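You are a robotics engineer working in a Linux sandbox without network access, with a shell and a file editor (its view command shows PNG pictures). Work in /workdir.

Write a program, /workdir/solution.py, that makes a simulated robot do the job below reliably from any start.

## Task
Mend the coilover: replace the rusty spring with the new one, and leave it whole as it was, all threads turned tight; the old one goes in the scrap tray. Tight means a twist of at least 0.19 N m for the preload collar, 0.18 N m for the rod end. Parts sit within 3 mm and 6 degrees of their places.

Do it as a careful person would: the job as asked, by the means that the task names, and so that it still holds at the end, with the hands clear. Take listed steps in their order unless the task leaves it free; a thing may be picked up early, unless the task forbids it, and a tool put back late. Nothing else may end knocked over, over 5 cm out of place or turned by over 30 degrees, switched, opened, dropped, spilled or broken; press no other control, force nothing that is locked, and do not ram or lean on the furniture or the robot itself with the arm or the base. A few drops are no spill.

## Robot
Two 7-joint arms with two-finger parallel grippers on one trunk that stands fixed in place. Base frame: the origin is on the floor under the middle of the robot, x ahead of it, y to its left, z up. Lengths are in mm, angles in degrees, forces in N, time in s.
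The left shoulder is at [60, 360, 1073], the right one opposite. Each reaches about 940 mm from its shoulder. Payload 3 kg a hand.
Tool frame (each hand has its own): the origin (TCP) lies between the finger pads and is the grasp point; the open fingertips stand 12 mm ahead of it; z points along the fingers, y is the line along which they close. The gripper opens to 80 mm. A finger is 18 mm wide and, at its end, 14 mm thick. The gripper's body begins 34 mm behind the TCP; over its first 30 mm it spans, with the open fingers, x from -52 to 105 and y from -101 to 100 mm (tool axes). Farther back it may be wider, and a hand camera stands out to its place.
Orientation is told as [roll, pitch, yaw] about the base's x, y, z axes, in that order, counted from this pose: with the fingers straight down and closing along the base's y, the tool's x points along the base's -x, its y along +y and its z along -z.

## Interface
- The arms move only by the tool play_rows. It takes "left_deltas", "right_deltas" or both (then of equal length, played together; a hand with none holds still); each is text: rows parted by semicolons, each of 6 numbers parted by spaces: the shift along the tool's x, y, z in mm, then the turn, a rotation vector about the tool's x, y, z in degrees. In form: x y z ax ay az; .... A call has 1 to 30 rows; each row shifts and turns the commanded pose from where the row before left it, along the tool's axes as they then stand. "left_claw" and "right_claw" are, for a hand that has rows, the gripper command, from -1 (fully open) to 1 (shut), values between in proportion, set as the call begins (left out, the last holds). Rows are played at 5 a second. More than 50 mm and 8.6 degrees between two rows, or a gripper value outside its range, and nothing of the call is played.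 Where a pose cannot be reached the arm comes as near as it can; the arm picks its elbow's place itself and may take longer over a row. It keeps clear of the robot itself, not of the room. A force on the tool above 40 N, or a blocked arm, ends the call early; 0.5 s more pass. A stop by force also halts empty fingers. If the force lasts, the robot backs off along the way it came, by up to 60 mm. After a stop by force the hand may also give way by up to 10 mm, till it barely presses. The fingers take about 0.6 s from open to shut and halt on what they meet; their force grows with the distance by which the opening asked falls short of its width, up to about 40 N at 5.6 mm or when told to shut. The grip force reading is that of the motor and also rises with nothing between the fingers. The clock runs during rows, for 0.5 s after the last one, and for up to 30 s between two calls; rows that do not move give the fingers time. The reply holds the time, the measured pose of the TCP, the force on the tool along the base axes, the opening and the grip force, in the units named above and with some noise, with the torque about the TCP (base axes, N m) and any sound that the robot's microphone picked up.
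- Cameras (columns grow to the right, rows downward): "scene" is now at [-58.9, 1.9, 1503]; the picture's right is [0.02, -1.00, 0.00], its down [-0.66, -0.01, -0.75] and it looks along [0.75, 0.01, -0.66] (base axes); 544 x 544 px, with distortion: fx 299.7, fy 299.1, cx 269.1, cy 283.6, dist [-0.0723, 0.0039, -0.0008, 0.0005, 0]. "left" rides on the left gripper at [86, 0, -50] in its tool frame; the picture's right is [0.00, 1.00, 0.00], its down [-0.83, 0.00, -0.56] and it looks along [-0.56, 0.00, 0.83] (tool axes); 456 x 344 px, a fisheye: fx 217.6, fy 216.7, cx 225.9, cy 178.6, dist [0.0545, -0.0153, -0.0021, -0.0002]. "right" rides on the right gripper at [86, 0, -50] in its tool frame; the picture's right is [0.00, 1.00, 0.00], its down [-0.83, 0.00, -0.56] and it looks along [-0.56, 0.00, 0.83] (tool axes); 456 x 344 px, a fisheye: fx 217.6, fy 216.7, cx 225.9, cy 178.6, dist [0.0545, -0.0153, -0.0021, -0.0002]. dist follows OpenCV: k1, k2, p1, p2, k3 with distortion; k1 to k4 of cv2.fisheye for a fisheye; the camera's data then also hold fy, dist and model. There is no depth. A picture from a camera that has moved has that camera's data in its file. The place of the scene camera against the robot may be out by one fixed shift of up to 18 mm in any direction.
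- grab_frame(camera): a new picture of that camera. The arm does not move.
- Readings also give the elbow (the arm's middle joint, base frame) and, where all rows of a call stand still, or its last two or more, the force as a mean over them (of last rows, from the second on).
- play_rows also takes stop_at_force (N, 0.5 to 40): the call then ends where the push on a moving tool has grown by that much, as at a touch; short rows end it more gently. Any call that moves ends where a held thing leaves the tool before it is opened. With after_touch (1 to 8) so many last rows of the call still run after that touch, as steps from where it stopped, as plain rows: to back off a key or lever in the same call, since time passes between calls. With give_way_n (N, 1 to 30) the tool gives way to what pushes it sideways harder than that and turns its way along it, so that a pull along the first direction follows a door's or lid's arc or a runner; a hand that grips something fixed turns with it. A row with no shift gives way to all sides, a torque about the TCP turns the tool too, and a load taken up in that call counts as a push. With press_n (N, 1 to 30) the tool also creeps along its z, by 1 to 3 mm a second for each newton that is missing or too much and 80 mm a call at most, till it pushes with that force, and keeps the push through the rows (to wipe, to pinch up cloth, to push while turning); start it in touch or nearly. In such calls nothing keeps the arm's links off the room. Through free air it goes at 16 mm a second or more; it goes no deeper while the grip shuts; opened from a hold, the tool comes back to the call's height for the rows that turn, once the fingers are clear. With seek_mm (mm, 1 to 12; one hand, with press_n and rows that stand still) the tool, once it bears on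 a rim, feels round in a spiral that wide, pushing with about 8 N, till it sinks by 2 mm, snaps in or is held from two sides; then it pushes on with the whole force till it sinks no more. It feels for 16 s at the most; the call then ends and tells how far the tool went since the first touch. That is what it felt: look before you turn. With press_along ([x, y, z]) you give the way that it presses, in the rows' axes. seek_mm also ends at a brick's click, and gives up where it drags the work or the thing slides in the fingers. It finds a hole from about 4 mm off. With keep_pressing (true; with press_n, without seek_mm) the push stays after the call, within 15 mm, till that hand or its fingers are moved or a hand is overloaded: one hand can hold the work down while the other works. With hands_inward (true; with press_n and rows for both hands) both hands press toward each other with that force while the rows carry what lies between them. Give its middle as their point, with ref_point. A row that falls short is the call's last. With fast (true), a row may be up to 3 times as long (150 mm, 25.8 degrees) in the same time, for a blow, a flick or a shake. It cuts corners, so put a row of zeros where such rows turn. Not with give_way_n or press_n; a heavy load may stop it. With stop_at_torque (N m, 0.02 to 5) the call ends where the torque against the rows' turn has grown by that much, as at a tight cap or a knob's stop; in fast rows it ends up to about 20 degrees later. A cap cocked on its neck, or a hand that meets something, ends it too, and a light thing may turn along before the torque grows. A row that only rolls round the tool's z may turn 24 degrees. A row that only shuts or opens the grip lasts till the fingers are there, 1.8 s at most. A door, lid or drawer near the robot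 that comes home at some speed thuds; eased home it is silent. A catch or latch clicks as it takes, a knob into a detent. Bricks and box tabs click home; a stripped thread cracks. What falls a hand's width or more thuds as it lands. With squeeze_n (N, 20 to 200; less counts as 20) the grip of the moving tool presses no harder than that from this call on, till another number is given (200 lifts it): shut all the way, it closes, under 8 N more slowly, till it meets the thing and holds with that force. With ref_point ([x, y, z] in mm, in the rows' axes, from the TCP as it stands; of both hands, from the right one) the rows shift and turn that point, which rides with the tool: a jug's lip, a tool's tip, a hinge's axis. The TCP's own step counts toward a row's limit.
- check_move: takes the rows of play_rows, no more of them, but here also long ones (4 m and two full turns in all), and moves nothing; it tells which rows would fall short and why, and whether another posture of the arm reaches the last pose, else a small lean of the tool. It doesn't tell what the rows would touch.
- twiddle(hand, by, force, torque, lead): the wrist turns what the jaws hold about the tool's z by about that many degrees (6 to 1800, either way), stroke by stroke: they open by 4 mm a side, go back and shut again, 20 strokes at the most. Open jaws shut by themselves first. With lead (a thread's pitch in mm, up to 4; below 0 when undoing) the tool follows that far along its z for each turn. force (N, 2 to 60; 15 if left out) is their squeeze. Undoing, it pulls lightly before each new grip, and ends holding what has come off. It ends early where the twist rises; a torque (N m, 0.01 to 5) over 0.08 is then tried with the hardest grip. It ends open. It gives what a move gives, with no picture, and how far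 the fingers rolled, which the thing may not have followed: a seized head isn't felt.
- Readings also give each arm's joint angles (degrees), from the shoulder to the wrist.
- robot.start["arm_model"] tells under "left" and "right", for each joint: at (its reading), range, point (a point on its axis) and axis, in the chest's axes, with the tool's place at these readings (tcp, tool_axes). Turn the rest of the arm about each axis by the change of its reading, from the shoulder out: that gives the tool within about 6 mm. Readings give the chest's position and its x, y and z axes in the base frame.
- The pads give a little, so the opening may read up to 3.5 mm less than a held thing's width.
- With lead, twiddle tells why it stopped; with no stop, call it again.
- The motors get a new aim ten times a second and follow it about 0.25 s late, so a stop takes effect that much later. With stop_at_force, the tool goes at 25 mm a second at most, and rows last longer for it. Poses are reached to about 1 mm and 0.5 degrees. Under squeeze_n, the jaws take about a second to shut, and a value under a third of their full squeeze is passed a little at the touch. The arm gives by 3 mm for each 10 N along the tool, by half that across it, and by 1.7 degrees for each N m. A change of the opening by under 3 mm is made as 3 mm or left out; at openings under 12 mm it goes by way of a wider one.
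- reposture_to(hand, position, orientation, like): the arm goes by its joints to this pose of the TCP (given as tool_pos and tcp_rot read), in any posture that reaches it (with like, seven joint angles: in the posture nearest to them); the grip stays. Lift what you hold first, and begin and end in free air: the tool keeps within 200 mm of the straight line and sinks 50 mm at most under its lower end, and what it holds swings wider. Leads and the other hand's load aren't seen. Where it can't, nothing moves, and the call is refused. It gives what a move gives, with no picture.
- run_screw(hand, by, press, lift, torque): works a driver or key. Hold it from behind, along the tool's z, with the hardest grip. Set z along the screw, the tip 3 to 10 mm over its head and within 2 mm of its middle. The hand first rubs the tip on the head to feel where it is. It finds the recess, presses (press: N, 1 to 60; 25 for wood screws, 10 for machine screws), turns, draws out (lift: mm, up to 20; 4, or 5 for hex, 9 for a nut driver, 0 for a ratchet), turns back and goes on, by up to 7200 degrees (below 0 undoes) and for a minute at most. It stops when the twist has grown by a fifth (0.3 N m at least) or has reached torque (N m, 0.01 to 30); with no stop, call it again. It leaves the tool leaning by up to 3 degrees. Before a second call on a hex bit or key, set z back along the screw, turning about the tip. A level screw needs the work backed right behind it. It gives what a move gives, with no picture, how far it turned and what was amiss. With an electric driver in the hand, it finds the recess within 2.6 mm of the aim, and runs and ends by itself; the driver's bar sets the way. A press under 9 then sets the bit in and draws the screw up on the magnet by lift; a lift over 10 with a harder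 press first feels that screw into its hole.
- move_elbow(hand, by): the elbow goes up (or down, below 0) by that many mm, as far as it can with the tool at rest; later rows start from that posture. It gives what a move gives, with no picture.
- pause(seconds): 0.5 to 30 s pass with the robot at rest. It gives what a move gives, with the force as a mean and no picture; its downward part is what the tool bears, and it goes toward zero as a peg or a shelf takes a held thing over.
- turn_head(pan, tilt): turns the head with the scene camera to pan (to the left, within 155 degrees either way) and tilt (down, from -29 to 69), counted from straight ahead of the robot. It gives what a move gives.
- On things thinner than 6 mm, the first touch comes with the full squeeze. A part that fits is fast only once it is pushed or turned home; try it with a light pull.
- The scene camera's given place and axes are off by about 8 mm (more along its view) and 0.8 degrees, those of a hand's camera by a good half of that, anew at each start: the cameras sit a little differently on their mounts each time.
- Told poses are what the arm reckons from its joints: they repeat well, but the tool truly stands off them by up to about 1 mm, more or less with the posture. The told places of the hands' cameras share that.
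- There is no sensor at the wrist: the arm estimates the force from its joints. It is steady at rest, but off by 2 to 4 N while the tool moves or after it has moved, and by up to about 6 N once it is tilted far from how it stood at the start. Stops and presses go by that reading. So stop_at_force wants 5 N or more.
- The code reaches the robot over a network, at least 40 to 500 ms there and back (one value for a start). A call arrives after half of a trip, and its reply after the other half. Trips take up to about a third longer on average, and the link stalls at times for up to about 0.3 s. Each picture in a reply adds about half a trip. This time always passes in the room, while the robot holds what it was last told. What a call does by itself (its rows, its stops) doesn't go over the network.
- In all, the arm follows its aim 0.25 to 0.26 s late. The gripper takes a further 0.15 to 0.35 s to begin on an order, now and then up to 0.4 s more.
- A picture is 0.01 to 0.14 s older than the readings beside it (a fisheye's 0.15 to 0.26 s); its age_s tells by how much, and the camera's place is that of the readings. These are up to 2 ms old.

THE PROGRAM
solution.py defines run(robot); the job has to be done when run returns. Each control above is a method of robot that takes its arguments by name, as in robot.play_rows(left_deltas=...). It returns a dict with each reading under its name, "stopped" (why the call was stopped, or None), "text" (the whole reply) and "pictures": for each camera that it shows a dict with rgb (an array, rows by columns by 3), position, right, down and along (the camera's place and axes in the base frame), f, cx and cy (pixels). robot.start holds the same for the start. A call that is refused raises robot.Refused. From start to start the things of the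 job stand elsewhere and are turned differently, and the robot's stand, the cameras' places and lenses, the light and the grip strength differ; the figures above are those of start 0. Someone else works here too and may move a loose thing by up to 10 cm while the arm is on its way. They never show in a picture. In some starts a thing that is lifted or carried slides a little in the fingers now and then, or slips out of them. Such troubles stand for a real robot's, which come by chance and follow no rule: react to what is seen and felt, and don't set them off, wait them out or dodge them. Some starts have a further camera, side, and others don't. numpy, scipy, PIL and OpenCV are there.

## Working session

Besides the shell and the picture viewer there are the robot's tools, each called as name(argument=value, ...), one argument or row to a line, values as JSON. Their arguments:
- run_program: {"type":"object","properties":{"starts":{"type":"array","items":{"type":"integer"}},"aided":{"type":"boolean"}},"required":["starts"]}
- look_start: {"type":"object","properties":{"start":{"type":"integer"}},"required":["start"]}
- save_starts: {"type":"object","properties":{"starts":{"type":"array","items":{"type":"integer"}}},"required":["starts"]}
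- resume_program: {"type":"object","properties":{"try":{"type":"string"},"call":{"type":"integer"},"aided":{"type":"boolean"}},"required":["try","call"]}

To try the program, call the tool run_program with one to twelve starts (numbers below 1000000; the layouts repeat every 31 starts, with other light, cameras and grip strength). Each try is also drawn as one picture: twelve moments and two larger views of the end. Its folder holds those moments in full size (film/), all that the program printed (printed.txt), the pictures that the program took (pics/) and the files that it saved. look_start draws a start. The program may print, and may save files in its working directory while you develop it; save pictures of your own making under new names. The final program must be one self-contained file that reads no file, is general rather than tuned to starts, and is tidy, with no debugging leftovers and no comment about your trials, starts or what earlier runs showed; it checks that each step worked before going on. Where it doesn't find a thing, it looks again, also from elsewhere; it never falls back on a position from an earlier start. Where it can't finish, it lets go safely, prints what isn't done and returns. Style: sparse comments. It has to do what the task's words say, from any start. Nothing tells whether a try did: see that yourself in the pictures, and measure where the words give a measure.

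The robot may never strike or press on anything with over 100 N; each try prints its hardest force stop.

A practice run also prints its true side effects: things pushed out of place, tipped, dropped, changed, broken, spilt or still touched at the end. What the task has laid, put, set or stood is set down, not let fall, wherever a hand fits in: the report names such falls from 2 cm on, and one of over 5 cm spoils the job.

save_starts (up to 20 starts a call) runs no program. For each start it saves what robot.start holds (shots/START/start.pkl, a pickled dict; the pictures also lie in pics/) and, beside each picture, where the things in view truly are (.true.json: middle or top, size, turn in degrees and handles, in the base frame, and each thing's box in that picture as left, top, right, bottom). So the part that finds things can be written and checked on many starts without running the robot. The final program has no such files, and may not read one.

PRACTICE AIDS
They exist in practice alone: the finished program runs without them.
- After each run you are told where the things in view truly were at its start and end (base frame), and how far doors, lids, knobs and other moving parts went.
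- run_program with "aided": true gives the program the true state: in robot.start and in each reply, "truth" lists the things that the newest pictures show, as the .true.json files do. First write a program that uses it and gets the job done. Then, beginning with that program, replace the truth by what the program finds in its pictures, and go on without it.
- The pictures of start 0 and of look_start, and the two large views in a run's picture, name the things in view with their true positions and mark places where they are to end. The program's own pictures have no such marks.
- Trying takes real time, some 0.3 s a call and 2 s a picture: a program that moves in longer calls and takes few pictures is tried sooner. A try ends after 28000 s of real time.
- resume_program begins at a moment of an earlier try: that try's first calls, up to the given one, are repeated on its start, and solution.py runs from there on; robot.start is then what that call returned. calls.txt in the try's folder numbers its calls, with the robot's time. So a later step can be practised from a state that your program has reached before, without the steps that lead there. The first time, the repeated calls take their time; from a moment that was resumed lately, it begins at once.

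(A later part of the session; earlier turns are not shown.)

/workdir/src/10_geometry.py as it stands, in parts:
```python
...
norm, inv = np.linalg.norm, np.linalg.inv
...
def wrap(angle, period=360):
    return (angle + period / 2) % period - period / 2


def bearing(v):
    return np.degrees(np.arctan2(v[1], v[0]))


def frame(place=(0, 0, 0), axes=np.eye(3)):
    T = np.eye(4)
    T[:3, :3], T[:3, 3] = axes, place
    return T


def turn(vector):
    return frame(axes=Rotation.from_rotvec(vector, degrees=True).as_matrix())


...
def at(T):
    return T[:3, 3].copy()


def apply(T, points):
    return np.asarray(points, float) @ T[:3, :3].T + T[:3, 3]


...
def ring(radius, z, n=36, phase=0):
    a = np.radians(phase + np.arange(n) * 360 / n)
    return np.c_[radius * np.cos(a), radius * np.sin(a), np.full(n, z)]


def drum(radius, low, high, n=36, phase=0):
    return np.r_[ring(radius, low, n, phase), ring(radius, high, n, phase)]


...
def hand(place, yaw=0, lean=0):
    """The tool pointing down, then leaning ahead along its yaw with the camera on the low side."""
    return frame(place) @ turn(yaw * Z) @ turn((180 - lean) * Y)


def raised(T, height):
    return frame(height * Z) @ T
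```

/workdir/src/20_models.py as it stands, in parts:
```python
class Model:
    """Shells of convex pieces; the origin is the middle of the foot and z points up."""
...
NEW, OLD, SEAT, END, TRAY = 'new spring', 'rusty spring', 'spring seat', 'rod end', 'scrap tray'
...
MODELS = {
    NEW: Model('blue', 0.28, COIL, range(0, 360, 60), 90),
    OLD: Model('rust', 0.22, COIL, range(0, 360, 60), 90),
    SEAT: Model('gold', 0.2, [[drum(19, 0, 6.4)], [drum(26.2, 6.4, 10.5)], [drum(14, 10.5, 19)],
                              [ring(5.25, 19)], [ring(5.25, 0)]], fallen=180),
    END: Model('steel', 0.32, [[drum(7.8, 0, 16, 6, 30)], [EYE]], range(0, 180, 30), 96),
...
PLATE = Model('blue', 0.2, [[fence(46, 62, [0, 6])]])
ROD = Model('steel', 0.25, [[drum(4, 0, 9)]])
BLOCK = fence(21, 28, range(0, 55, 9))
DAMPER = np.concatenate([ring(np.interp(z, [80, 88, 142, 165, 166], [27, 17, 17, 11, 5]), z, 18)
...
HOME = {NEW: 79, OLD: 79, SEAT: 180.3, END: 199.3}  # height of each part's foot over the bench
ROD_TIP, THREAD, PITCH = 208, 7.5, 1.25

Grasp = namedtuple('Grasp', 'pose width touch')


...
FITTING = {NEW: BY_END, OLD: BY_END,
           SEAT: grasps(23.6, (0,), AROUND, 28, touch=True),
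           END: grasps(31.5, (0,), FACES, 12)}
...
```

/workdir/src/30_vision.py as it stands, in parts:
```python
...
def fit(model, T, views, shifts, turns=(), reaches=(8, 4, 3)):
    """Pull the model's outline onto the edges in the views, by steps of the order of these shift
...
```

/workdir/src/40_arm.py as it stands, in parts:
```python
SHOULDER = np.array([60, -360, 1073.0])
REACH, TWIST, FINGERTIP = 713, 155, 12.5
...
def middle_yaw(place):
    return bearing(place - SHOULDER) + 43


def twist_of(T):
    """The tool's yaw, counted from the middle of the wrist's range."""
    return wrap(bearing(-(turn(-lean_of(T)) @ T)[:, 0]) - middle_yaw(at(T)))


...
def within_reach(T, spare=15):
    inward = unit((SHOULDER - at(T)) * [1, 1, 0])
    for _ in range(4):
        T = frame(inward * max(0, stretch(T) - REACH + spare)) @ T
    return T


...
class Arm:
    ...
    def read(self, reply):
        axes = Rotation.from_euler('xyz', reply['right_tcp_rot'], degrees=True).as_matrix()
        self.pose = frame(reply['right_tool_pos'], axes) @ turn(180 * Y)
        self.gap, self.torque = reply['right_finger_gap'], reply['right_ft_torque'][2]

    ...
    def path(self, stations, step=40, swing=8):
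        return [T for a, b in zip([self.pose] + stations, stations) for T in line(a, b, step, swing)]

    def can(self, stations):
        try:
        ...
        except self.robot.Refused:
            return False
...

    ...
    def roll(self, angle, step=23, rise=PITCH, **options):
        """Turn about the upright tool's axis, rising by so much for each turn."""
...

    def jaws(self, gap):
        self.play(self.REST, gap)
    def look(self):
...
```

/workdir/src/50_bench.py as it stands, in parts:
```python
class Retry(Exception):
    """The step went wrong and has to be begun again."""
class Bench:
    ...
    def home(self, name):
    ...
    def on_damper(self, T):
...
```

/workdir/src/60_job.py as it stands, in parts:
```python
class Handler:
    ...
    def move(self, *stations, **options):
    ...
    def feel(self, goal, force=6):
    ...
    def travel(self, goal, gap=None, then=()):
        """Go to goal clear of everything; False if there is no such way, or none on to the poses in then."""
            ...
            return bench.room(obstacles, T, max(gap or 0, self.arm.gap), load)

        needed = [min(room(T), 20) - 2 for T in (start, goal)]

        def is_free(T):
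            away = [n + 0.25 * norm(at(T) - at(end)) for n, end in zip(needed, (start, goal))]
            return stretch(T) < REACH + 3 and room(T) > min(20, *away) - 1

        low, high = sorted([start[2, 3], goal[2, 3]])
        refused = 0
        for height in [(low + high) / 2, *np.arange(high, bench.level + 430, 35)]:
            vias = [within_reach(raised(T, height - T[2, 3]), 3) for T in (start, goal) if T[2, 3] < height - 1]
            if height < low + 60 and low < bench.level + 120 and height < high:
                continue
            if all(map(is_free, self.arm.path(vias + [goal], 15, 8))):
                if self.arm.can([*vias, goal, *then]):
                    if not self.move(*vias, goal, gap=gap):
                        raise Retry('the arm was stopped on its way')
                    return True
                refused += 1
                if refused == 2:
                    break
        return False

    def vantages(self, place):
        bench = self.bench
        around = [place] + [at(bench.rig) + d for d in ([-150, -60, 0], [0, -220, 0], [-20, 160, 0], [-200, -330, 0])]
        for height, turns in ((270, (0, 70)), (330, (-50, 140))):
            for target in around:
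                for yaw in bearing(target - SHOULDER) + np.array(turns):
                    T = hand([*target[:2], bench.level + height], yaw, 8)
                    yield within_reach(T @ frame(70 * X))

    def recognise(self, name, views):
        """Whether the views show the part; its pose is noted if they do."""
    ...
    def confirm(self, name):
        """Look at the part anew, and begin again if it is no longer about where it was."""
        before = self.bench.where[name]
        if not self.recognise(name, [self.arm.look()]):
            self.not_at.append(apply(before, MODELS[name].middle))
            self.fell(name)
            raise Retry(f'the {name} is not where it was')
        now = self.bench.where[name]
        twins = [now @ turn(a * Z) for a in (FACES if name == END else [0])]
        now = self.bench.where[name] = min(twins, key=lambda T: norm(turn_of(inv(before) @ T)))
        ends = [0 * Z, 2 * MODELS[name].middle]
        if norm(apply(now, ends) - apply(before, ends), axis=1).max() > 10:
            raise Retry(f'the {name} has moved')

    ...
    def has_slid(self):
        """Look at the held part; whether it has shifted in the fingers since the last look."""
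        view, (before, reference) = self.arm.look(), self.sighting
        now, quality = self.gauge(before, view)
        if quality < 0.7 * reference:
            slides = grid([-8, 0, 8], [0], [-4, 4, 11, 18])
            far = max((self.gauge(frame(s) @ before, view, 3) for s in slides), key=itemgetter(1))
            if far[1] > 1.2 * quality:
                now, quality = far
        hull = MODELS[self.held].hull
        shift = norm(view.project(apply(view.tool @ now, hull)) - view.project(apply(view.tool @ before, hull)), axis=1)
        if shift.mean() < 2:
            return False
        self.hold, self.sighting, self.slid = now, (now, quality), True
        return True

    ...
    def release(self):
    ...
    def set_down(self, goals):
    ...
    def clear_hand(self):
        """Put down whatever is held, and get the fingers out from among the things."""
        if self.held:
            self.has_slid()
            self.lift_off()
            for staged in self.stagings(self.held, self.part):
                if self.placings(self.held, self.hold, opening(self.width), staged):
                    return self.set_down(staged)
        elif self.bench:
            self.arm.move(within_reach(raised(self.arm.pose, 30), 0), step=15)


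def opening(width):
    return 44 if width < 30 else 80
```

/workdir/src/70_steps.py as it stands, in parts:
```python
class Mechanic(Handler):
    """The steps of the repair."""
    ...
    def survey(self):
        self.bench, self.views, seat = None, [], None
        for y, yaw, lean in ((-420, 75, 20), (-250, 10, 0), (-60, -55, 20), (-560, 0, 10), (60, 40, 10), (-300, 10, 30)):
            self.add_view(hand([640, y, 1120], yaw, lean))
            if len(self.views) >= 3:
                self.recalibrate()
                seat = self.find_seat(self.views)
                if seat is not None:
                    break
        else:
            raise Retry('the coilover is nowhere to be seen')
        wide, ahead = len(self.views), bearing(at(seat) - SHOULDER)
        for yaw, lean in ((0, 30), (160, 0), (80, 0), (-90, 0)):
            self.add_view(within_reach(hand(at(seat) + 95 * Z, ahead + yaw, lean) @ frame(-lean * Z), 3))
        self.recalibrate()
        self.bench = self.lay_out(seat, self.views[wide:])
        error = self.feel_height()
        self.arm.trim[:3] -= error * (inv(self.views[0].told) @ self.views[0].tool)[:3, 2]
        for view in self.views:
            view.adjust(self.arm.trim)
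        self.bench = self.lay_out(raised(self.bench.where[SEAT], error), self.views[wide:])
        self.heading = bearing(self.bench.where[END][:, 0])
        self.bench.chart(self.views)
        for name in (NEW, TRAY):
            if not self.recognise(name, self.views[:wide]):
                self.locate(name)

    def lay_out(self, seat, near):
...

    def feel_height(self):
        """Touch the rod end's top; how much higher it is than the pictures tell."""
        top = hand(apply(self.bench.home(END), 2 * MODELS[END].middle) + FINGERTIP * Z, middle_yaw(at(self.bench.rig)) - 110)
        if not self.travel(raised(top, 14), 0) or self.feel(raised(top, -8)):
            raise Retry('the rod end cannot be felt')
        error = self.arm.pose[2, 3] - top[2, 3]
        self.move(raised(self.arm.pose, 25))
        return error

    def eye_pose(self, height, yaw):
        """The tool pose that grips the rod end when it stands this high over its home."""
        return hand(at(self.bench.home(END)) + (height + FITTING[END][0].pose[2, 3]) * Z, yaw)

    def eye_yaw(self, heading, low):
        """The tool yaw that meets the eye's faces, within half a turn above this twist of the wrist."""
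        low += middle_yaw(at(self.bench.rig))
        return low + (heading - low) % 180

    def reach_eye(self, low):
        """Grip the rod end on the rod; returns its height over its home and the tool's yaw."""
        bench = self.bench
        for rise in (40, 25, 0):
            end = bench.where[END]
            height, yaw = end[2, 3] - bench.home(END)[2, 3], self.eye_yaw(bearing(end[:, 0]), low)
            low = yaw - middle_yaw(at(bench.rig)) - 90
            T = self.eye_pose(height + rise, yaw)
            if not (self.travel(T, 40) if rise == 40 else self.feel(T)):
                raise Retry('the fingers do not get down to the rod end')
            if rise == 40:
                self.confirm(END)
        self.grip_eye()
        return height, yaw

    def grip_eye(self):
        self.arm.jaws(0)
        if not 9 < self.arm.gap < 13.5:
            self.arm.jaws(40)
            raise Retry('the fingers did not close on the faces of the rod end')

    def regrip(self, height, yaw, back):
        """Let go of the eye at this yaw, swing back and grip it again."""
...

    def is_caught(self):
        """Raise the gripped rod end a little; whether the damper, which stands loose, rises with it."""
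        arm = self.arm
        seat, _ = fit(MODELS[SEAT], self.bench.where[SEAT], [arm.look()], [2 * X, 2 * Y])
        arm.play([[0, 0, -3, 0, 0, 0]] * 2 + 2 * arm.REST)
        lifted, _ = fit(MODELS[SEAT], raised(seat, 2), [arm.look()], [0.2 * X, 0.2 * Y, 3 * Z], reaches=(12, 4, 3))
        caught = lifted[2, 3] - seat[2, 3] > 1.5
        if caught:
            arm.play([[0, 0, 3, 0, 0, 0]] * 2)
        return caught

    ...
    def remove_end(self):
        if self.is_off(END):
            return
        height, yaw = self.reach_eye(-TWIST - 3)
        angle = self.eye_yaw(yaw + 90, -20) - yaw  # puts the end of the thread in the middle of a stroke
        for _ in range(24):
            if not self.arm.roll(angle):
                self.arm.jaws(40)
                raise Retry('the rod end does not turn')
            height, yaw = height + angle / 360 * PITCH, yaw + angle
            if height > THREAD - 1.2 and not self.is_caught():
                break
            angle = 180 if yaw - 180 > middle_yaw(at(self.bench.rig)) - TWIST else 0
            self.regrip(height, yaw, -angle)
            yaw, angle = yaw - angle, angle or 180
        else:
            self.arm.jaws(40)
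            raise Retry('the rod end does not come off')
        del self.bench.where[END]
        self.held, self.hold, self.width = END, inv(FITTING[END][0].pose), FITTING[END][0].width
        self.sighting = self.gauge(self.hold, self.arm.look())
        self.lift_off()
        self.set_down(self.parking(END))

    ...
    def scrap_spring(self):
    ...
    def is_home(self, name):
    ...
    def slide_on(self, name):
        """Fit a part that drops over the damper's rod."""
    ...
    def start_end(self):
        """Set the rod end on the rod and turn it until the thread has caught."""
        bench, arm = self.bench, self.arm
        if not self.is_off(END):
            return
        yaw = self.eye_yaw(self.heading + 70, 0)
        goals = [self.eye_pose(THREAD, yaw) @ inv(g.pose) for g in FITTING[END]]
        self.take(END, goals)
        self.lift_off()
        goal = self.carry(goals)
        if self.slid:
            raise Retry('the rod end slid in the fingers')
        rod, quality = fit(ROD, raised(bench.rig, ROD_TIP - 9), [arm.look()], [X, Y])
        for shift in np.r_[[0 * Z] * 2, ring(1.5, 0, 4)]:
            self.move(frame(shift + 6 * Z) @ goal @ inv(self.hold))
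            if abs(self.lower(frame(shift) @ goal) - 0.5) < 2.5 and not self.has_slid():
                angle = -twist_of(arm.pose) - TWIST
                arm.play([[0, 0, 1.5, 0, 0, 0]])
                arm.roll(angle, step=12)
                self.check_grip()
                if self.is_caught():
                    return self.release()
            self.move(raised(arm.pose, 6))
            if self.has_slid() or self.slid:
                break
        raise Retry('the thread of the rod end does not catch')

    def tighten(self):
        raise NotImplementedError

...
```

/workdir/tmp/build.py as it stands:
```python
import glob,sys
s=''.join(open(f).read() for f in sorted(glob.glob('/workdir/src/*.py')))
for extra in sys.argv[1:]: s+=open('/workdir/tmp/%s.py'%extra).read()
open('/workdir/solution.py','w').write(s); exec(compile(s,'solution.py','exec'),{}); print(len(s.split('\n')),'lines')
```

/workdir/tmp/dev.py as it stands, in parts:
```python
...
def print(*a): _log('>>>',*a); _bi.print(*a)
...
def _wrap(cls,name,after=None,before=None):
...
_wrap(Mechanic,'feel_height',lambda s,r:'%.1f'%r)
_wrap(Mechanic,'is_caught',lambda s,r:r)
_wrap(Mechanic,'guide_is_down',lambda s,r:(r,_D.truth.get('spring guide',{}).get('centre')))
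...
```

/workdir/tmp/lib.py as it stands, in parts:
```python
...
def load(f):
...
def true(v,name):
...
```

```bash
cd /workdir; grep '\] R ' runs/018_start2/log.txt | cut -c1-520
```

```text
[  3   315] R seton 20 977.9 [('rod e', -160.0, [946.0, 989.0]), ('dampe', -90.0, [752.0, 948.0]), ('top s', -82.0, [920.0, 939.0]), ('sprin', -53.0, [818.0, 927.0]), ('prelo', -90.0, [804.0, 816.0])]
[ 14   332] R top 110 1001.2 [('rod e', 90.0, [946.0, 989.0]), ('dampe', -90.0, [752.0, 948.0]), ('top s', -82.0, [920.0, 939.0]), ('sprin', -53.0, [818.0, 927.0]), ('prelo', -90.0, [804.0, 816.0])]
[ 24   348] R top 290 1000.4 [('rod e', -90.0, [945.0, 988.0]), ('dampe', -91.0, [752.0, 948.0]), ('top s', -83.0, [920.0, 939.0]), ('sprin', -54.0, [818.0, 927.0]), ('prelo', -91.0, [804.0, 816.0])]
[ 34   364] R top 470 1000.0 [('rod e', 90.0, [945.0, 988.0]), ('dampe', -92.0, [752.0, 948.0]), ('top s', -83.0, [920.0, 939.0]), ('sprin', -54.0, [818.0, 927.0]), ('prelo', -92.0, [804.0, 816.0])]
[ 46   387] R top 830 998.8 [('rod e', 90.0, [943.0, 986.0]), ('dampe', -92.0, [752.0, 948.0]), ('top s', -84.0, [920.0, 939.0]), ('sprin', -55.0, [818.0, 927.0]), ('prelo', -92.0, [804.0, 816.0])]
[ 62   423] R top 1550 996.1 [('rod e', 90.0, [941.0, 984.0]), ('dampe', -91.0, [752.0, 948.0]), ('top s', -83.0, [920.0, 939.0]), ('sprin', -54.0, [818.0, 927.0]), ('prelo', -91.0, [804.0, 816.0])]
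[ 74   446] R top 1910 994.8 [('rod e', 90.0, [940.0, 983.0]), ('dampe', -92.0, [752.0, 948.0]), ('top s', -84.0, [920.0, 939.0]), ('sprin', -55.0, [818.0, 927.0]), ('prelo', -92.0, [804.0, 816.0])]
[ 84   462] R top 2090 994.1 [('rod e', -90.0, [939.0, 982.0]), ('dampe', -92.0, [752.0, 948.0]), ('top s', -85.0, [920.0, 939.0]), ('sprin', -56.0, [818.0, 927.0]), ('prelo', -92.0, [804.0, 816.0])]
[112   494] R in -64:-0.09 -58:0.03 -52:-0.09 -46:-0.04 -40:-0.07 -34:0.10 -28:0.10 -22:0.05 -16:-0.02 -10:0.01 -4:-0.14 2:0.01 8:0.05 14:0.02 20:0.05 26:0.10 32:0.09 38:0.17 44:0.18 50:0.09 56:0.20 62:0.28 68:0.35 74:0.43
[113   494] R tight 74 -53.69947639949653 [('rod e', 126.0, [939.0, 982.0]), ('dampe', -93.0, [752.0, 948.0]), ('top s', -87.0, [920.0, 939.0]), ('sprin', -57.0, [818.0, 927.0]), ('prelo', -93.0, [804.0, 816.0])]
[116   497] R rel [('rod e', 126.0, [939.0, 981.0]), ('dampe', -93.0, [752.0, 948.0]), ('top s', -86.0, [920.0, 939.0]), ('sprin', -57.0, [818.0, 927.0]), ('prelo', -93.0, [804.0, 816.0])]
[143   520] R out 70:-0.11 66:-0.32 62:-0.22 58:-0.23 54:-0.25 50:-0.26 46:-0.49 42:-0.26 38:-0.37 34:-0.37 30:-0.32 26:-0.31 22:-0.26 18:-0.34 14:-0.25 10:-0.19 6:-0.11 2:-0.19 -2:-0.32 -6:-0.18 -10:-0.17 -14:-0.29 -18:-0.23 -22:-0.16 -26:-0.18 [('rod e', -134.0, [939.0, 982.0]), ('dampe', -87.0, [752.0, 948.0]), ('top s', -79.0, [920.0, 939.0]), ('sprin', -50.0, [818.0, 927.0]), ('prelo', -87.0, [804.0, 816.0])]
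[176   612] R top 109.89982546685314 1001.1 [('rod e', 90.0, [946.0, 989.0]), ('dampe', -87.0, [752.0, 948.0]), ('top s', -80.0, [920.0, 939.0]), ('sprin', -51.0, [818.0, 927.0]), ('prelo', -87.0, [804.0, 816.0])]
[179   615] R pull 79.89982546685314 -6.9
[182   619] R pull 49.899825466853144 -8.2
[185   622] R pull 19.899825466853144 -8.6
[188   625] R pull -10.100174533146856 -2.0
[190   626] R off [('rod e', -150.0, [972.0, 1015.0]), ('dampe', -88.0, [752.0, 948.0]), ('top s', -80.0, [920.0, 939.0]), ('sprin', -51.0, [818.0, 927.0]), ('prelo', -88.0, [804.0, 816.0])]
[193   630] R seton 20 978.1 [('rod e', -160.0, [946.0, 989.0]), ('dampe', -88.0, [752.0, 948.0]), ('top s', -80.0, [920.0, 939.0]), ('sprin', -51.0, [818.0, 927.0]), ('prelo', -88.0, [804.0, 816.0])]
[204   647] R top 110 1001.1 [('rod e', 90.0, [946.0, 989.0]), ('dampe', -88.0, [752.0, 948.0]), ('top s', -80.0, [920.0, 939.0]), ('sprin', -51.0, [818.0, 927.0]), ('prelo', -88.0, [804.0, 816.0])]
[214   663] R top 290 1000.6 [('rod e', -90.0, [945.0, 988.0]), ('dampe', -89.0, [752.0, 948.0]), ('top s', -81.0, [920.0, 939.0]), ('sprin', -52.0, [818.0, 927.0]), ('prelo', -89.0, [804.0, 816.0])]
[224   680] R top 470 999.9 [('rod e', 90.0, [945.0, 988.0]), ('dampe', -90.0, [752.0, 948.0]), ('top s', -82.0, [920.0, 939.0]), ('sprin', -53.0, [818.0, 927.0]), ('prelo', -90.0, [804.0, 816.0])]
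[236   703] R top 830 998.8 [('rod e', 90.0, [943.0, 986.0]), ('dampe', -91.0, [752.0, 948.0]), ('top s', -83.0, [920.0, 939.0]), ('sprin', -54.0, [818.0, 927.0]), ('prelo', -91.0, [804.0, 816.0])]
[252   739] R top 1550 996.1 [('rod e', 90.0, [941.0, 984.0]), ('dampe', -91.0, [752.0, 948.0]), ('top s', -83.0, [920.0, 939.0]), ('sprin', -54.0, [818.0, 927.0]), ('prelo', -91.0, [804.0, 816.0])]
[264   762] R top 1910 995.0 [('rod e', 90.0, [940.0, 983.0]), ('dampe', -91.0, [752.0, 948.0]), ('top s', -83.0, [920.0, 939.0]), ('sprin', -54.0, [818.0, 927.0]), ('prelo', -91.0, [804.0, 816.0])]
[274   778] R top 2090 994.2 [('rod e', -90.0, [939.0, 982.0]), ('dampe', -91.0, [752.0, 948.0]), ('top s', -83.0, [920.0, 939.0]), ('sprin', -54.0, [818.0, 927.0]), ('prelo', -91.0, [804.0, 816.0])]
[302   810] R in -64:-0.05 -58:-0.06 -52:-0.16 -46:-0.16 -40:-0.21 -34:-0.12 -28:-0.16 -22:-0.25 -16:-0.26 -10:-0.17 -4:-0.21 2:-0.23 8:-0.29 14:-0.05 20:-0.11 26:-0.04 32:-0.09 38:-0.05 44:-0.14 50:0.01 56:-0.05 62:0.09 68:0.10 74:0.32
[303   810] R tight 74 -53.30026180005238 [('rod e', 127.0, [939.0, 982.0]), ('dampe', -93.0, [752.0, 949.0]), ('top s', -87.0, [919.0, 939.0]), ('sprin', -58.0, [817.0, 927.0]), ('prelo', -93.0, [804.0, 816.0])]
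[306   812] R rel [('rod e', 127.0, [939.0, 981.0]), ('dampe', -93.0, [752.0, 948.0]), ('top s', -86.0, [920.0, 939.0]), ('sprin', -57.0, [818.0, 927.0]), ('prelo', -93.0, [804.0, 816.0])]
[333   836] R out 70:0.02 66:-0.22 62:-0.27 58:-0.29 54:-0.41 50:-0.46 46:-0.34 42:-0.35 38:-0.30 34:-0.29 30:-0.30 26:-0.33 22:-0.27 18:-0.31 14:-0.20 10:-0.23 6:-0.15 2:-0.22 -2:-0.18 -6:-0.15 -10:-0.18 -14:-0.19 -18:-0.09 -22:-0.14 -26:-0.17 [('rod e', -134.0, [939.0, 982.0]), ('dampe', -87.0, [752.0, 948.0]), ('top s', -79.0, [920.0, 939.0]), ('sprin', -50.0, [818.0, 927.0]), ('prelo', -87.0, [804.0, 816.0])]
[366   926] R top 109.90026180005225 1001.1 [('rod e', 90.0, [946.0, 989.0]), ('dampe', -87.0, [752.0, 948.0]), ('top s', -80.0, [920.0, 939.0]), ('sprin', -51.0, [818.0, 927.0]), ('prelo', -87.0, [804.0, 816.0])]
[369   930] R pull 79.90026180005225 -7.2
[372   933] R pull 49.90026180005225 -8.5
[375   936] R pull 19.90026180005225 -7.9
[378   940] R pull -10.099738199947751 -1.8
[380   941] R off [('rod e', -150.0, [972.0, 1015.0]), ('dampe', -87.0, [752.0, 948.0]), ('top s', -80.0, [920.0, 939.0]), ('sprin', -51.0, [818.0, 927.0]), ('prelo', -87.0, [804.0, 816.0])]
```

```bash
cd /workdir
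python3 - <<'E'
import json,glob
for f in glob.glob('/workdir/shots/2/pics/*scene.true.json'):
    d=json.load(open(f))
    for t in (d if isinstance(d,list) else d.get('things',d)): print(t)
E
ls runs/009_start4 | grep -v pkl; grep -i 'side eff' -r runs/009_start*/*.txt | cut -c1-300; grep -B3 feel_height runs/016_start2/log.txt | cut -c1-160
```

```text
{'name': 'damper', 'centre': [808.0, -130.0, 850.0], 'size': [54.0, 54.0, 196.0], 'yaw': -90.0, 'tilt': 0, 'foot_top_z': [752.0, 948.0], 'box': [314, 241, 329, 266]}
{'name': 'spring guide', 'centre': [808.0, -130.0, 822.0], 'size': [53.0, 53.0, 13.0], 'yaw': -89.0, 'tilt': 0, 'foot_top_z': [816.0, 829.0]}
{'name': 'bump stop', 'centre': [808.0, -130.0, 893.0], 'size': [28.0, 28.0, 23.0], 'yaw': -90.0, 'tilt': 0, 'foot_top_z': [882.0, 905.0]}
{'name': 'spring', 'centre': [652.0, -166.0, 793.0], 'size': [56.0, 56.0, 109.0], 'yaw': -59.0, 'tilt': 0, 'foot_top_z': [739.0, 848.0], 'box': [325, 274, 345, 305]}
{'name': 'top spring seat', 'centre': [808.0, -130.0, 929.0], 'size': [53.0, 53.0, 19.0], 'yaw': -90.0, 'tilt': 0, 'foot_top_z': [920.0, 939.0], 'box': [318, 226, 334, 236]}
{'name': 'preload collar', 'centre': [808.0, -130.0, 810.0], 'size': [54.0, 54.0, 12.0], 'yaw': -90.0, 'tilt': 0, 'foot_top_z': [804.0, 816.0], 'box': [315, 257, 329, 263]}
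{'name': 'rod end', 'centre': [808.0, -130.0, 960.0], 'size': [26.0, 16.0, 43.0], 'yaw': -90.0, 'tilt': 0, 'foot_top_z': [939.0, 982.0], 'box': [324, 217, 332, 230]}
{'name': 'rusty spring', 'centre': [808.0, -130.0, 872.0], 'size': [56.0, 56.0, 109.0], 'yaw': -90.0, 'tilt': 0, 'foot_top_z': [818.0, 927.0], 'box': [315, 232, 333, 260]}
{'name': 'scrap', 'top': [822.0, 85.0, 744.0], 'size': [164.0, 114.0], 'yaw': -90.0}
calls.txt
film
film.png
pics
printed.txt
solution.py
[ 24    40]      . [806.5, -129.4, 1006.6] [0.0, 0.0, -49.8] F [0.3, 0.2, 0.3] Tz 0.06 gap 0.0 q [16 52  2 48 -1 80 67]
[ 25    41]      . [807.8, -130.0, 994.0] [0.0, 0.0, -49.8] F [-0.6, -0.3, 1.5] Tz -0.06 gap 0.0 q [16 53  2 49 -1 78 67] stopped in row 6 (right hand): the for
[ 26    43]      . [806.5, -130.1, 1019.1] [0.0, -0.1, -49.8] F [-0.1, -0.3, -1.5] Tz -0.08 gap 0.0 q [16 53  2 45 -1 82 67]
[ 26    43]    feel_height 1.6
```

```bash
cd /workdir && python3 - <<'E'
def edit(p,*pairs):
    s=open(p).read()
    for a,b,*c in pairs:
        if c: i=s.index(a); j=s.index(b,i) if b else len(s); s=s[:i]+c[0]+s[j:]
        else: assert s.count(a)==1,(a,s.count(a)); s=s.replace(a,b)
    open(p,'w').write(s)
import inspect
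open('tmp/ed.py','w').write('''def edit(p,*pairs):
    """(old,new) or (from,upto,new)"""
    p='/workdir/'+p; s=open(p).read()
    for a,b,*c in pairs:
        if c: i=s.index(a); j=s.index(b,i) if b else len(s); s=s[:i]+c[0]+s[j:]
        else: assert s.count(a)==1,(a,s.count(a)); s=s.replace(a,b)
    open(p,'w').write(s)
''')
edit('src/20_models.py',("ROD = Model('steel', 0.25, [[drum(4, 0, 9)]])\n",""),
 ("ROD_TIP, THREAD, PITCH = 208, 7.5, 1.25\n","ROD_TIP, THREAD, PITCH = 208, 7.5, 1.25\nCLAMPING = 75  # the turn from meeting the seat to being tight\nTIGHT = 0.27  # N m; the 0.18 asked for, with a margin for the noise of the reading\n"))
edit('src/60_job.py',
("        low, high = sorted([start[2, 3], goal[2, 3]])","    def vantages",'''        overhang = max(T[2, 3] - apply(T, [12 * Z] if load is None else load)[:, 2].min() for T in (start, goal))
        heights = np.arange(bench.level + 130 + overhang, bench.level + 430, 25)
        refused = 0
        for height in [0] * int(norm((at(goal) - at(start))[:2]) < 40) + list(heights):
            vias = [within_reach(raised(T, height - T[2, 3]), 3) for T in (start, goal) if T[2, 3] < height - 1]
            if not all(map(is_free, self.arm.path(vias + [goal], 15, 8))):
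                continue
            if self.arm.can([*vias, goal, *then]):
                legs = [vias, [goal]] if goal[2, 3] < min(height, heights[0]) - 30 else [vias + [goal]]
                for leg in legs:
                    if not self.move(*leg, gap=gap):
                        raise Retry('the arm was stopped on its way')
                    if leg is vias:
                        self.watch_out()
                return True
            refused += 1
            if refused == 2:
                break
        return False

    def watch_out(self):
        """Before going down, see that the new spring, which is tall and loose, has not been moved."""
        before = self.bench.where.get(NEW)
        if before is not None and not self.bench.on_damper(before) and self.recognise(NEW, [self.arm.look()]):
            if apart(NEW, before, self.bench.where[NEW]) > 15:
                raise Retry('the new spring has moved')

'''),
("        ends = [0 * Z, 2 * MODELS[name].middle]\n        if norm(apply(now, ends) - apply(before, ends), axis=1).max() > 10:","        if apart(name, before, now) > 10:"),
("        hull = MODELS[self.held].hull","            return False","        if apart(self.held, before, now) < 2.2:\n"),
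("def opening(width):",'''def apart(name, A, B):
    ends = [0 * Z, 2 * MODELS[name].middle]
    return norm(apply(A, ends) - apply(B, ends), axis=1).max()


def opening(width):'''),
)
edit('src/70_steps.py',
("        self.bench = self.lay_out(raised(self.bench.where[SEAT], error), self.views[wide:])\n",
 "        level = self.bench.level + error\n        self.bench = self.lay_out(raised(self.bench.where[SEAT], error), self.views[wide:])\n        self.bench.rig[2, 3] = level\n"),
("    def feel_height","    def is_caught",'''    def feel_height(self):
        """Touch the top of the rod end; how far that stands over its home."""
        place = apply(self.bench.home(END), 2 * MODELS[END].middle)
        top = hand(place + FINGERTIP * Z, bearing(place - SHOULDER))
        if not self.travel(raised(top, 20), 0) or self.feel(raised(top, -8)):
            raise Retry('the rod end cannot be felt')
        height = self.arm.pose[2, 3] - top[2, 3]
        self.move(raised(self.arm.pose, 20))
        return height

    def eye_pose(self, height, yaw):
        """The tool pose that grips the rod end when it stands this high over its home."""
        return hand(at(self.bench.home(END)) + (height + FITTING[END][0].pose[2, 3]) * Z, yaw)

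    def eye_yaw(self, heading, low):
        """The tool yaw that meets the eye's faces, within half a turn above this twist of the wrist."""
        low += middle_yaw(at(self.bench.rig))
        return low + (heading - low) % 180

    def reach_eye(self, low):
        """Grip the rod end on the rod, noting its height over its home and the tool's yaw."""
        where = self.bench.where
        self.height = self.feel_height()
        where[END][2, 3] = self.bench.home(END)[2, 3] + self.height
        self.yaw = self.eye_yaw(bearing(where[END][:, 0]), low)
        if not self.travel(self.eye_pose(self.height + 40, self.yaw), 40):
            raise Retry('the rod end is out of reach')
        self.confirm(END)
        self.yaw += wrap(bearing(where[END][:, 0]) - self.yaw, 180)
        self.move(self.eye_pose(self.height + 30, self.yaw))
        if not self.feel(self.eye_pose(self.height, self.yaw)):
            raise Retry('the fingers do not get down to the rod end')
        self.grip_eye()

    def grip_eye(self):
        self.arm.jaws(0)
        if not 9 < self.arm.gap < 13.5:
            raise Retry('the fingers did not close on the faces of the rod end')

    def turn_eye(self, angle, **stops):
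        """Screw the gripped rod end, with a new grip wherever the wrist runs out; whether it went all the way."""
        arm, way = self.arm, np.sign(angle)
        while abs(angle) > 0.5:
            room = TWIST - way * (self.yaw - middle_yaw(at(self.bench.rig)))
            if room < min(abs(angle), 40) - 4:
                arm.move(self.eye_pose(self.height, self.yaw), gap=40)
                arm.roll(-180 * way, rise=0)
                self.yaw -= 180 * way
                self.grip_eye()
                continue
            stroke = angle if abs(angle) < room + 4 else way * room
            done = arm.roll(stroke, **stops)
            if not done:
                stroke += wrap(bearing(-arm.pose[:, 0]) - self.yaw - stroke)
            self.yaw, self.height, angle = self.yaw + stroke, self.height + stroke / 360 * PITCH, angle - stroke
            if not done:
                return False
        return True

'''),
("        height, yaw = self.reach_eye(-TWIST - 3)","        del self.bench.where[END]",'''        self.reach_eye(-TWIST)
        angle = max((THREAD - self.height) / PITCH * 360 + 30, 90)
        for _ in range(8):
            if not self.turn_eye(angle):
                raise Retry('the rod end does not turn')
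            if not self.is_caught():
                break
            room = TWIST - twist_of(self.arm.pose)
            angle = min(room, 180) if room > 45 else 170  # one stroke, so the grip isn't opened on a free part
        else:
            raise Retry('the rod end does not come off')
'''),
("        yaw = self.eye_yaw(self.heading + 70, 0)","        yaw = self.eye_yaw(self.heading + CLAMPING, -30)"),
("        rod, quality = fit(ROD","            self.move(frame(shift + 6 * Z)",'''        seat, _ = fit(MODELS[SEAT], bench.where[SEAT], [arm.look()], [X, Y])
        for shift in np.r_[[0 * Z] * 2, ring(1.5, 0, 4)] + (at(seat) - at(goal)) * [1, 1, 0]:
'''),
("                angle = -twist_of(arm.pose) - TWIST\n","                angle = -min(twist_of(arm.pose) + TWIST, 200)\n"),
("    def tighten(self):",None,'''    def feel_twist(self):
        """Turn the rod end on by 12 degrees; how much more twist that takes than the same turn with open jaws."""
        arm, torques = self.arm, []
        for _ in range(4):
            self.turn_eye(-3)
            torques.append(arm.torque)
        arm.jaws(40)
        arm.roll(12)
        for _ in range(4):
            arm.roll(-3)
            torques.append(-arm.torque)
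        return sum(torques) / 4

    def tighten(self):
        """Screw the rod end down until it faces as it did before, and on from there if it isn't tight yet."""
        self.reach_eye(TWIST - 180)
        angle = self.height / PITCH * 360 + CLAMPING
        angle += wrap(self.yaw - angle - self.heading + 2, 180)
        self.turn_eye(-max(angle - 12, 0), stop_at_torque=0.8)
        for _ in range(12):
            if self.feel_twist() > TIGHT:
                break
            self.grip_eye()
            self.turn_eye(-6)
        else:
            raise Retry('the rod end does not get tight')
        self.bench.where[END] = self.bench.home(END) @ turn((self.yaw - bearing(self.bench.rig[:, 0])) * Z)
        self.move(raised(self.arm.pose, 45), step=15)
        if abs(self.feel_height()) > 1:
            raise Retry('the rod end binds before it is down')

    def inspect(self):
        bench = self.bench
        for names, rise in (((NEW, SEAT), 290), ((OLD,), 200)):
            place = at(bench.where[names[0]])
            T = hand([*place[:2], bench.level + rise], bearing(place - SHOULDER), 30)
            if not self.travel(within_reach(T @ frame(-30 * Z)), 80):
                raise Retry(f'there is no way to a look at the {names[0]}')
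            for name in names:
                self.confirm(name)
        self.scrap_spring()
        if not (self.is_home(NEW) and self.is_home(SEAT)):
            raise Retry('the coilover does not look whole')

    def attempt(self, step):
        for again in range(8):
            try:
                if again:
                    self.clear_hand()
                step()
                return True
            except (Retry, self.robot.Refused) as trouble:
                print(f'Held up: {trouble}.')
        return False

    def withdraw(self):
        """Let go safely and take the hand out of the way."""
        if not self.attempt(self.clear_hand) and self.held:
            self.arm.feel(raised(self.arm.pose, self.bench.level - self.arm.pose[2, 3]))
            self.release()
        if self.bench:
            self.attempt(lambda: self.travel(hand([560, -300, self.bench.level + 380]), 80))

    def steps(self):
        return [('find the coilover, the new spring and the tray', self.survey),
                ('take off the rod end', self.remove_end),
                ('take off the spring seat', self.remove_seat),
                ('put the rusty spring in the tray', self.scrap_spring),
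                ('fit the new spring', lambda: self.slide_on(NEW)),
                ('refit the spring seat', lambda: self.slide_on(SEAT)),
                ('refit the rod end', self.start_end),
                ('tighten the rod end', self.tighten),
                ('check the finished job', self.inspect)]


def run(robot):
    mechanic = Mechanic(robot)
    mechanic.attempt(mechanic.stow_left_arm)
    steps = mechanic.steps()
    while steps and mechanic.attempt(steps[0][1]):
        steps.pop(0)
    mechanic.withdraw()
    print('Not done: ' + '; '.join(name for name, _ in steps) + '.' if steps else 'The coilover is mended.')
'''))
edit('src/60_job.py',
("                    return self.set_down(staged)\n        elif self.bench:\n","                    return self.set_down(staged)\n            raise Retry(f'the {self.held} cannot be set down as it is held')\n        if self.bench:\n            self.arm.jaws(opening(self.arm.gap - 16))\n"))
edit('tmp/dev.py',("_wrap(Mechanic,'is_caught'","_wrap(Mechanic,'feel_twist',lambda s,r:'%.2f yaw %.0f h %.2f'%(r,s.yaw,s.height))\n_wrap(Mechanic,'is_caught'"))
E
python3 tmp/build.py dev
```

```text
1330 lines
```

run_program(
  starts=[1,4,6],
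  aided=true,
)

```text
start 1: the program ran to its end; ended at 496 s after 295 calls; force stops 0; side effects: none; picture: runs/019_start1/film.png
truly, at the start (base frame, mm): damper middle [808.0, -130.0, 850.0], turned -90.0 degrees; spring guide middle [808.0, -130.0, 822.0], turned -89.0 degrees; bump stop middle [808.0, -130.0, 893.0], turned -90.0 degrees; spring middle [676.0, -203.0, 793.0], turned -172.0 degrees; top spring seat middle [808.0, -130.0, 929.0], turned -90.0 degrees; preload collar middle [808.0, -130.0, 810.0], turned -90.0 degrees; rod end middle [808.0, -130.0, 960.0], turned -90.0 degrees; rusty spring middle [808.0, -130.0, 872.0], turned -90.0 degrees; scrap top [822.0, 85.0, 744.0], turned -90.0 degrees
truly, at the end (base frame, mm): damper middle [808.0, -130.0, 850.0], turned -93.0 degrees; spring guide middle [808.0, -129.0, 822.0], turned -91.0 degrees; bump stop middle [808.0, -130.0, 894.0], turned -91.0 degrees; spring middle [808.0, -130.0, 872.0], turned 176.0 degrees; top spring seat middle [808.0, -130.0, 929.0], turned -119.0 degrees; preload collar middle [808.0, -130.0, 810.0], turned -93.0 degrees; rod end middle [808.0, -130.0, 960.0], turned 89.0 degrees; rusty spring middle [810.0, 66.0, 797.0], turned -76.0 degrees; scrap top [822.0, 85.0, 744.0], turned -90.0 degrees; scrap tray middle [822.0, 85.0, 760.0], turned -90.0 degrees; peg board middle [793.0, -420.0, 749.0], turned -90.0 degrees
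Held up: the new spring is not where it was.
Traceback (most recent call last):
  File "solution.py", line 1327, in run
    try: _run(_Robot(robot))
         ~~~~^^^^^^^^^^^^^^^
  File "solution.py", line 1251, in run
    while steps and mechanic.attempt(steps[0][1]):
                    ~~~~~~~~~~~~~~~~^^^^^^^^^^^^^
  File "solution.py", line 1323, in _attempt
    _D.m=s; _log('=====STEP',getattr(step,'__name__','')); _state(s,'%03d'%_D.calls); return _at(s,step)
                                                                                             ~~~^^^^^^^^
  File "solution.py", line 1221, in attempt
    step()
    ~~~~^^
  File "solution.py", line 1206, in inspect
    place = at(bench.where[names[0]])
               ~~~~~~~~~~~^^^^^^^^^^
KeyError: 'new spring'

start 4: the program ran to its end; ended at 387 s after 291 calls; force stops 0; side effects: co seat on the floor; picture: runs/019_start4/film.png
truly, at the start (base frame, mm): damper middle [808.0, -130.0, 850.0], turned -90.0 degrees; spring guide middle [808.0, -130.0, 822.0], turned -89.0 degrees; bump stop middle [808.0, -130.0, 893.0], turned -90.0 degrees; spring middle [703.0, -33.0, 793.0], turned -5.0 degrees; top spring seat middle [808.0, -130.0, 929.0], turned -90.0 degrees; preload collar middle [808.0, -130.0, 810.0], turned -90.0 degrees; rod end middle [808.0, -130.0, 960.0], turned -90.0 degrees; rusty spring middle [808.0, -130.0, 872.0], turned -90.0 degrees; scrap top [822.0, 85.0, 744.0], turned -90.0 degrees
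truly, at the end (base frame, mm): damper middle [808.0, -130.0, 850.0], turned -88.0 degrees; spring guide middle [808.0, -131.0, 822.0], turned -87.0 degrees; bump stop middle [808.0, -130.0, 894.0], turned -87.0 degrees; spring middle [808.0, -130.0, 872.0], turned -15.0 degrees; top spring seat middle [-388.0, -330.0, 26.0], turned 6.0 degrees; preload collar middle [808.0, -130.0, 810.0], turned -88.0 degrees; rod end middle [629.0, -179.0, 761.0], turned 15.0 degrees; rusty spring middle [810.0, 66.0, 797.0], turned -88.0 degrees; scrap top [822.0, 85.0, 744.0], turned -90.0 degrees
Held up: the spring seat slipped out of the fingers.
Held up: the arm was stopped on its way.
Held up: the spring seat slipped out of the fingers.
Held up: the spring seat is not where it was.
Held up: the spring seat is not where it was.
Held up: no grip on the spring seat is within reach.
Held up: no grip on the spring seat is within reach.
Held up: no grip on the spring seat is within reach.
Not done: refit the spring seat; refit the rod end; tighten the rod end; check the finished job.

start 6: the program ran to its end; ended at 242 s after 127 calls; force stops 0; side effects: none; picture: runs/019_start6/film.png
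truly, at the start (base frame, mm): damper middle [808.0, -180.0, 850.0], turned -90.0 degrees; bump stop middle [808.0, -180.0, 893.0], turned -90.0 degrees; spring middle [922.0, -318.0, 793.0], turned 36.0 degrees; top spring seat middle [808.0, -180.0, 929.0], turned -90.0 degrees; preload collar middle [808.0, -180.0, 810.0], turned -90.0 degrees; rod end middle [808.0, -180.0, 960.0], turned -90.0 degrees; rusty spring middle [808.0, -180.0, 872.0], turned -90.0 degrees; scrap top [822.0, 35.0, 744.0], turned -90.0 degrees
truly, at the end (base frame, mm): damper middle [808.0, -180.0, 850.0], turned -88.0 degrees; spring guide middle [808.0, -180.0, 822.0], turned -87.0 degrees; bump stop middle [808.0, -180.0, 894.0], turned -88.0 degrees; spring middle [922.0, -318.0, 793.0], turned 36.0 degrees; top spring seat middle [808.0, -180.0, 929.0], turned -88.0 degrees; preload collar middle [808.0, -180.0, 810.0], turned -88.0 degrees; rod end middle [1082.0, -230.0, 747.0], turned -57.0 degrees; rusty spring middle [808.0, -180.0, 872.0], turned -88.0 degrees; scrap top [822.0, 35.0, 744.0], turned -90.0 degrees
Held up: the fingers did not close on the faces of the rod end.
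Held up: the rod end cannot be felt.
Held up: the rod end cannot be felt.
Held up: the rod end cannot be felt.
Held up: the rod end cannot be felt.
Held up: the rod end cannot be felt.
Held up: the rod end cannot be felt.
Held up: the rod end cannot be felt.
Not done: take off the rod end; take off the spring seat; put the rusty spring in the tray; fit the new spring; refit the spring seat; refit the rod end; tighten the rod end; check the finished job.
```

```bash
cd /workdir; cat > tmp/lg.sh <<'E'
#!/bin/bash
# lg.sh run from to [all]
awk -v a=$2 -v b=$3 '{n=substr($0,2,3)+0} n>=a && n<=b' runs/$1/log.txt | { if [ -z "$4" ]; then grep -v '\]      \.'; else cat; fi; } | sed 's/stopped in row/STOP/; s/(right hand): //; s/ \+/ /g' | cut -c1-185
E
chmod +x tmp/lg.sh; tmp/lg.sh 019_start6 64 86 all; echo; tmp/lg.sh 019_start4 90 135
```

```text
[ 64 132] . [809.6, -179.6, 975.6] [-0.6, -0.5, 31.3] F [1.6, 0.5, -0.9] Tz -0.08 gap 11.0 q [ 5 49 15 60 -12 72 -13]
[ 65 134] . [808.5, -179.8, 976.6] [0.1, -0.1, -148.3] F [-1.2, -0.4, 1.5] Tz -0.1 gap 11.0 q [ -8 55 41 58 -34 77 -185]
[ 66 136] . [809.4, -179.5, 974.9] [0.5, 0.3, -148.5] F [1.8, 0.2, -1.2] Tz -0.01 gap 40.0 q [ -8 55 41 58 -34 76 -185]
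[ 67 138] . [809.7, -179.9, 974.8] [-0.2, -0.4, 30.8] F [0.9, 1.0, -0.2] Tz 0.04 gap 40.0 q [ 5 49 15 60 -12 72 -12]
[ 68 139] . [809.5, -179.6, 975.2] [-0.2, -0.4, 31.2] F [1.0, 0.4, 0.4] Tz 0.0 gap 11.0 q [ 5 49 15 60 -12 72 -13]
[ 69 142] . [808.7, -180.2, 975.9] [0.0, -0.1, -148.6] F [-0.5, 0.0, 2.0] Tz -0.07 gap 11.0 q [ -9 56 42 58 -34 77 -185]
[ 70 143] . [809.5, -179.8, 976.0] [0.4, 0.3, -148.7] F [1.5, -0.5, 0.3] Tz -0.07 gap 40.0 q [ -9 55 42 58 -34 77 -185]
[ 71 146] . [809.4, -179.1, 975.3] [-0.3, -0.5, 31.1] F [1.8, 1.0, 0.1] Tz -0.09 gap 40.0 q [ 4 49 16 60 -13 72 -12]
[ 72 148] . [809.3, -179.1, 975.2] [-0.3, -0.5, 31.3] F [2.0, 0.4, 0.2] Tz -0.1 gap 11.0 q [ 4 49 16 60 -13 72 -12]
[ 73 150] . [807.8, -180.0, 975.8] [0.0, 0.0, -148.7] F [-1.0, -1.2, -0.3] Tz -0.02 gap 11.0 q [ -8 55 40 58 -33 77 -185]
[ 74 152] . [809.6, -179.6, 977.0] [0.4, 0.3, -148.2] F [0.4, 1.0, -0.3] Tz -0.07 gap 40.0 q [ -8 55 40 58 -33 76 -186]
[ 75 154] . [809.4, -179.6, 976.9] [-0.3, -0.7, 31.4] F [1.6, 0.1, 0.6] Tz -0.08 gap 40.0 q [ 5 49 15 60 -12 72 -13]
[ 76 155] . [809.5, -179.5, 976.7] [-0.4, -0.7, 31.6] F [1.4, 0.0, -0.1] Tz -0.08 gap 11.0 q [ 5 49 15 60 -12 72 -13]
[ 77 158] . [808.7, -180.4, 977.5] [-0.1, 0.0, -148.5] F [-0.1, -0.7, 0.6] Tz -0.09 gap 11.0 q [ -9 56 42 58 -34 78 -185]
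[ 78 159] . [809.8, -179.7, 977.8] [0.3, 0.3, -148.6] F [1.3, -1.3, 0.0] Tz -0.08 gap 40.0 q [ -9 55 42 58 -34 77 -185]
[ 79 162] . [809.3, -179.4, 978.1] [-0.6, -0.4, 31.2] F [2.7, -0.2, -2.0] Tz -0.05 gap 40.0 q [ 4 49 17 60 -14 72 -12]
[ 80 164] . [809.3, -179.4, 978.0] [-0.5, -0.4, 31.4] F [2.8, 0.1, -2.1] Tz -0.07 gap 11.0 q [ 4 49 17 60 -14 72 -12]
[ 81 166] . [808.7, -179.3, 978.6] [0.0, 0.7, 179.9] F [0.1, -0.3, 1.7] Tz 0.01 gap 11.0 q [ -7 53 37 59 -30 75 -155]
[ 82 166] look 009_is_caught
[ 83 168] . [808.7, -179.3, 983.7] [0.0, 0.7, 179.8] F [2.4, -0.2, 0.3] Tz -0.08 gap 11.0 q [ -7 53 37 59 -30 76 -155]
[ 84 168] look 010_is_caught
[ 85 170] . [809.3, -179.5, 979.7] [0.0, 0.7, 179.8] F [1.2, 0.0, 1.6] Tz 0.1 gap 11.0 q [ -7 53 37 59 -30 75 -155]
[ 85 170] is_caught True
[ 86 172] . [808.0, -179.4, 976.3] [0.0, 0.2, 179.8] F [0.6, 0.2, 0.2] Tz -0.04 gap 40.0 q [ -7 54 37 59 -30 76 -155] heard: thud, thud

[ 90 149] free_spot [ 630. -180. 739.4]
[ 93 152] look 012_watch_out
[ 93 152] match new spring q 0.64 [703.2 -32.2 793.1] yaw 3 tilt 0 ERR [0.2 0.8 0.1] (yaw -5 tilt 0)
[ 95 154] look 013_has_slid
[ 95 154] gauge q 0.54 [ 0. 0.7 31.8] turn [ 0. 0.2 -0. ] [ 629.6 -178.7 786. ] yaw 15 tilt 0 ERR [-0.4 0.3 -0. ] (yaw 15 tilt 1)
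[ 95 154] has_slid False hold [ 0. 0. 31.5] [ 629.8 -179.4 786.3] yaw 15 tilt 0 ERR [-0.2 -0.4 0.3] (yaw 15 tilt 1)
[ 96 157] lower 0.8
[ 97 157] look 014_has_slid
[ 97 157] gauge q 0.48 [ 0.4 0.5 31.6] turn [-0. 0.5 -0. ] [ 628.8 -179.1 761.5] yaw 15 tilt 1 ERR [-0.2 -0.1 0.5] (yaw 15 tilt 1)
[ 97 157] has_slid False hold [ 0. 0. 31.5] [ 629.3 -179.5 761.6] yaw 15 tilt 0 ERR [ 0.3 -0.5 0.6] (yaw 15 tilt 1)
[ 99 160] =====STEP remove_seat
[ 99 160] free_spot [ 690. -310. 739.4]
[101 162] close_on spring seat grasp [ 0. 0. 23.6] lean 0 twist -45
[102 162] look 015_confirm
[102 162] on_axis spring seat q 0.42 [ 807.6 -129.6 929.4] yaw -2 tilt 0 ERR [-0.4 0.4 0.4] (yaw -88 tilt 0)
[105 167] look 016_confirm
[105 167] on_axis spring seat q 0.53 [ 807.6 -129.6 929. ] yaw 1 tilt 0 ERR [-0.4 0.4 0. ] (yaw -88 tilt 0)
[109 171] look 017_close_on
[109 171] gauge q 0.45 [ 0.5 0.4 23.1] turn [ 0. 0.4 -0. ] [ 807.6 -129.8 928.8] yaw 1 tilt 0 ERR [-0.4 0.2 -0.2] (yaw -88 tilt 0)
[113 176] look 018_watch_out
[113 176] match new spring q 0.72 [702.7 -31.8 793.1] yaw 3 tilt 0 ERR [-0.3 1.2 0.1] (yaw -5 tilt 0)
[115 178] look 019_has_slid
[115 178] gauge q 0.63 [ 0.7 0.5 23.3] turn [-0. 0.3 -0. ] [ 689.5 -309.2 773.9] yaw -15 tilt 0 ERR [-0.5 0.8 -0.1] (yaw -115 tilt 0)
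[115 178] has_slid False hold [ 0.5 0.4 23.1] [ 689.6 -309.3 774.1] yaw -15 tilt 0 ERR [-0.4 0.7 0.1] (yaw -115 tilt 0)
[116 180] lower -0.1
[117 180] look 020_has_slid
[117 180] gauge q 0.61 [ 0.5 0.4 22.8] turn [0. 0. 0.] [ 690.6 -310.6 749.1] yaw -15 tilt 0 ERR [-0.4 0.4 -0.9] (yaw -115 tilt 0)
[117 180] has_slid False hold [ 0.5 0.4 23.1] [ 690.6 -310.6 748.8] yaw -15 tilt 0 ERR [-0.4 0.4 -1.2] (yaw -115 tilt 0)
[119 183] =====STEP scrap_spring
[121 187] close_on rusty spring grasp [ 1.7 6.4 98.8] lean 57 twist -46
[122 187] look 021_confirm
[122 187] on_axis rusty spring q 0.35 [ 808.1 -130.2 864.8] yaw 120 tilt 0 ERR [ 0.1 -0.2 -7.2] (yaw -87 tilt 0)
[125 192] look 022_confirm
[125 192] on_axis rusty spring q 0.33 [ 808. -130.2 867.8] yaw -179 tilt 0 ERR [ 0. -0.2 -4.2] (yaw -87 tilt 0)
[129 196] look 023_close_on
[129 196] gauge q 0.32 [79.1 0.9 59.2] turn [-0.3 0. 0.2] [ 807.9 -129.7 867.7] yaw -179 tilt 0 ERR [-0.1 0.3 -4.3] (yaw -87 tilt 0)
[131 198] look 024_guide_is_down
[131 198] guide_is_down (np.True_, [808.0, -130.0, 822.0])
[133 200] look 025_guide_is_down
[133 200] guide_is_down (np.True_, [808.0, -130.0, 822.0])
```

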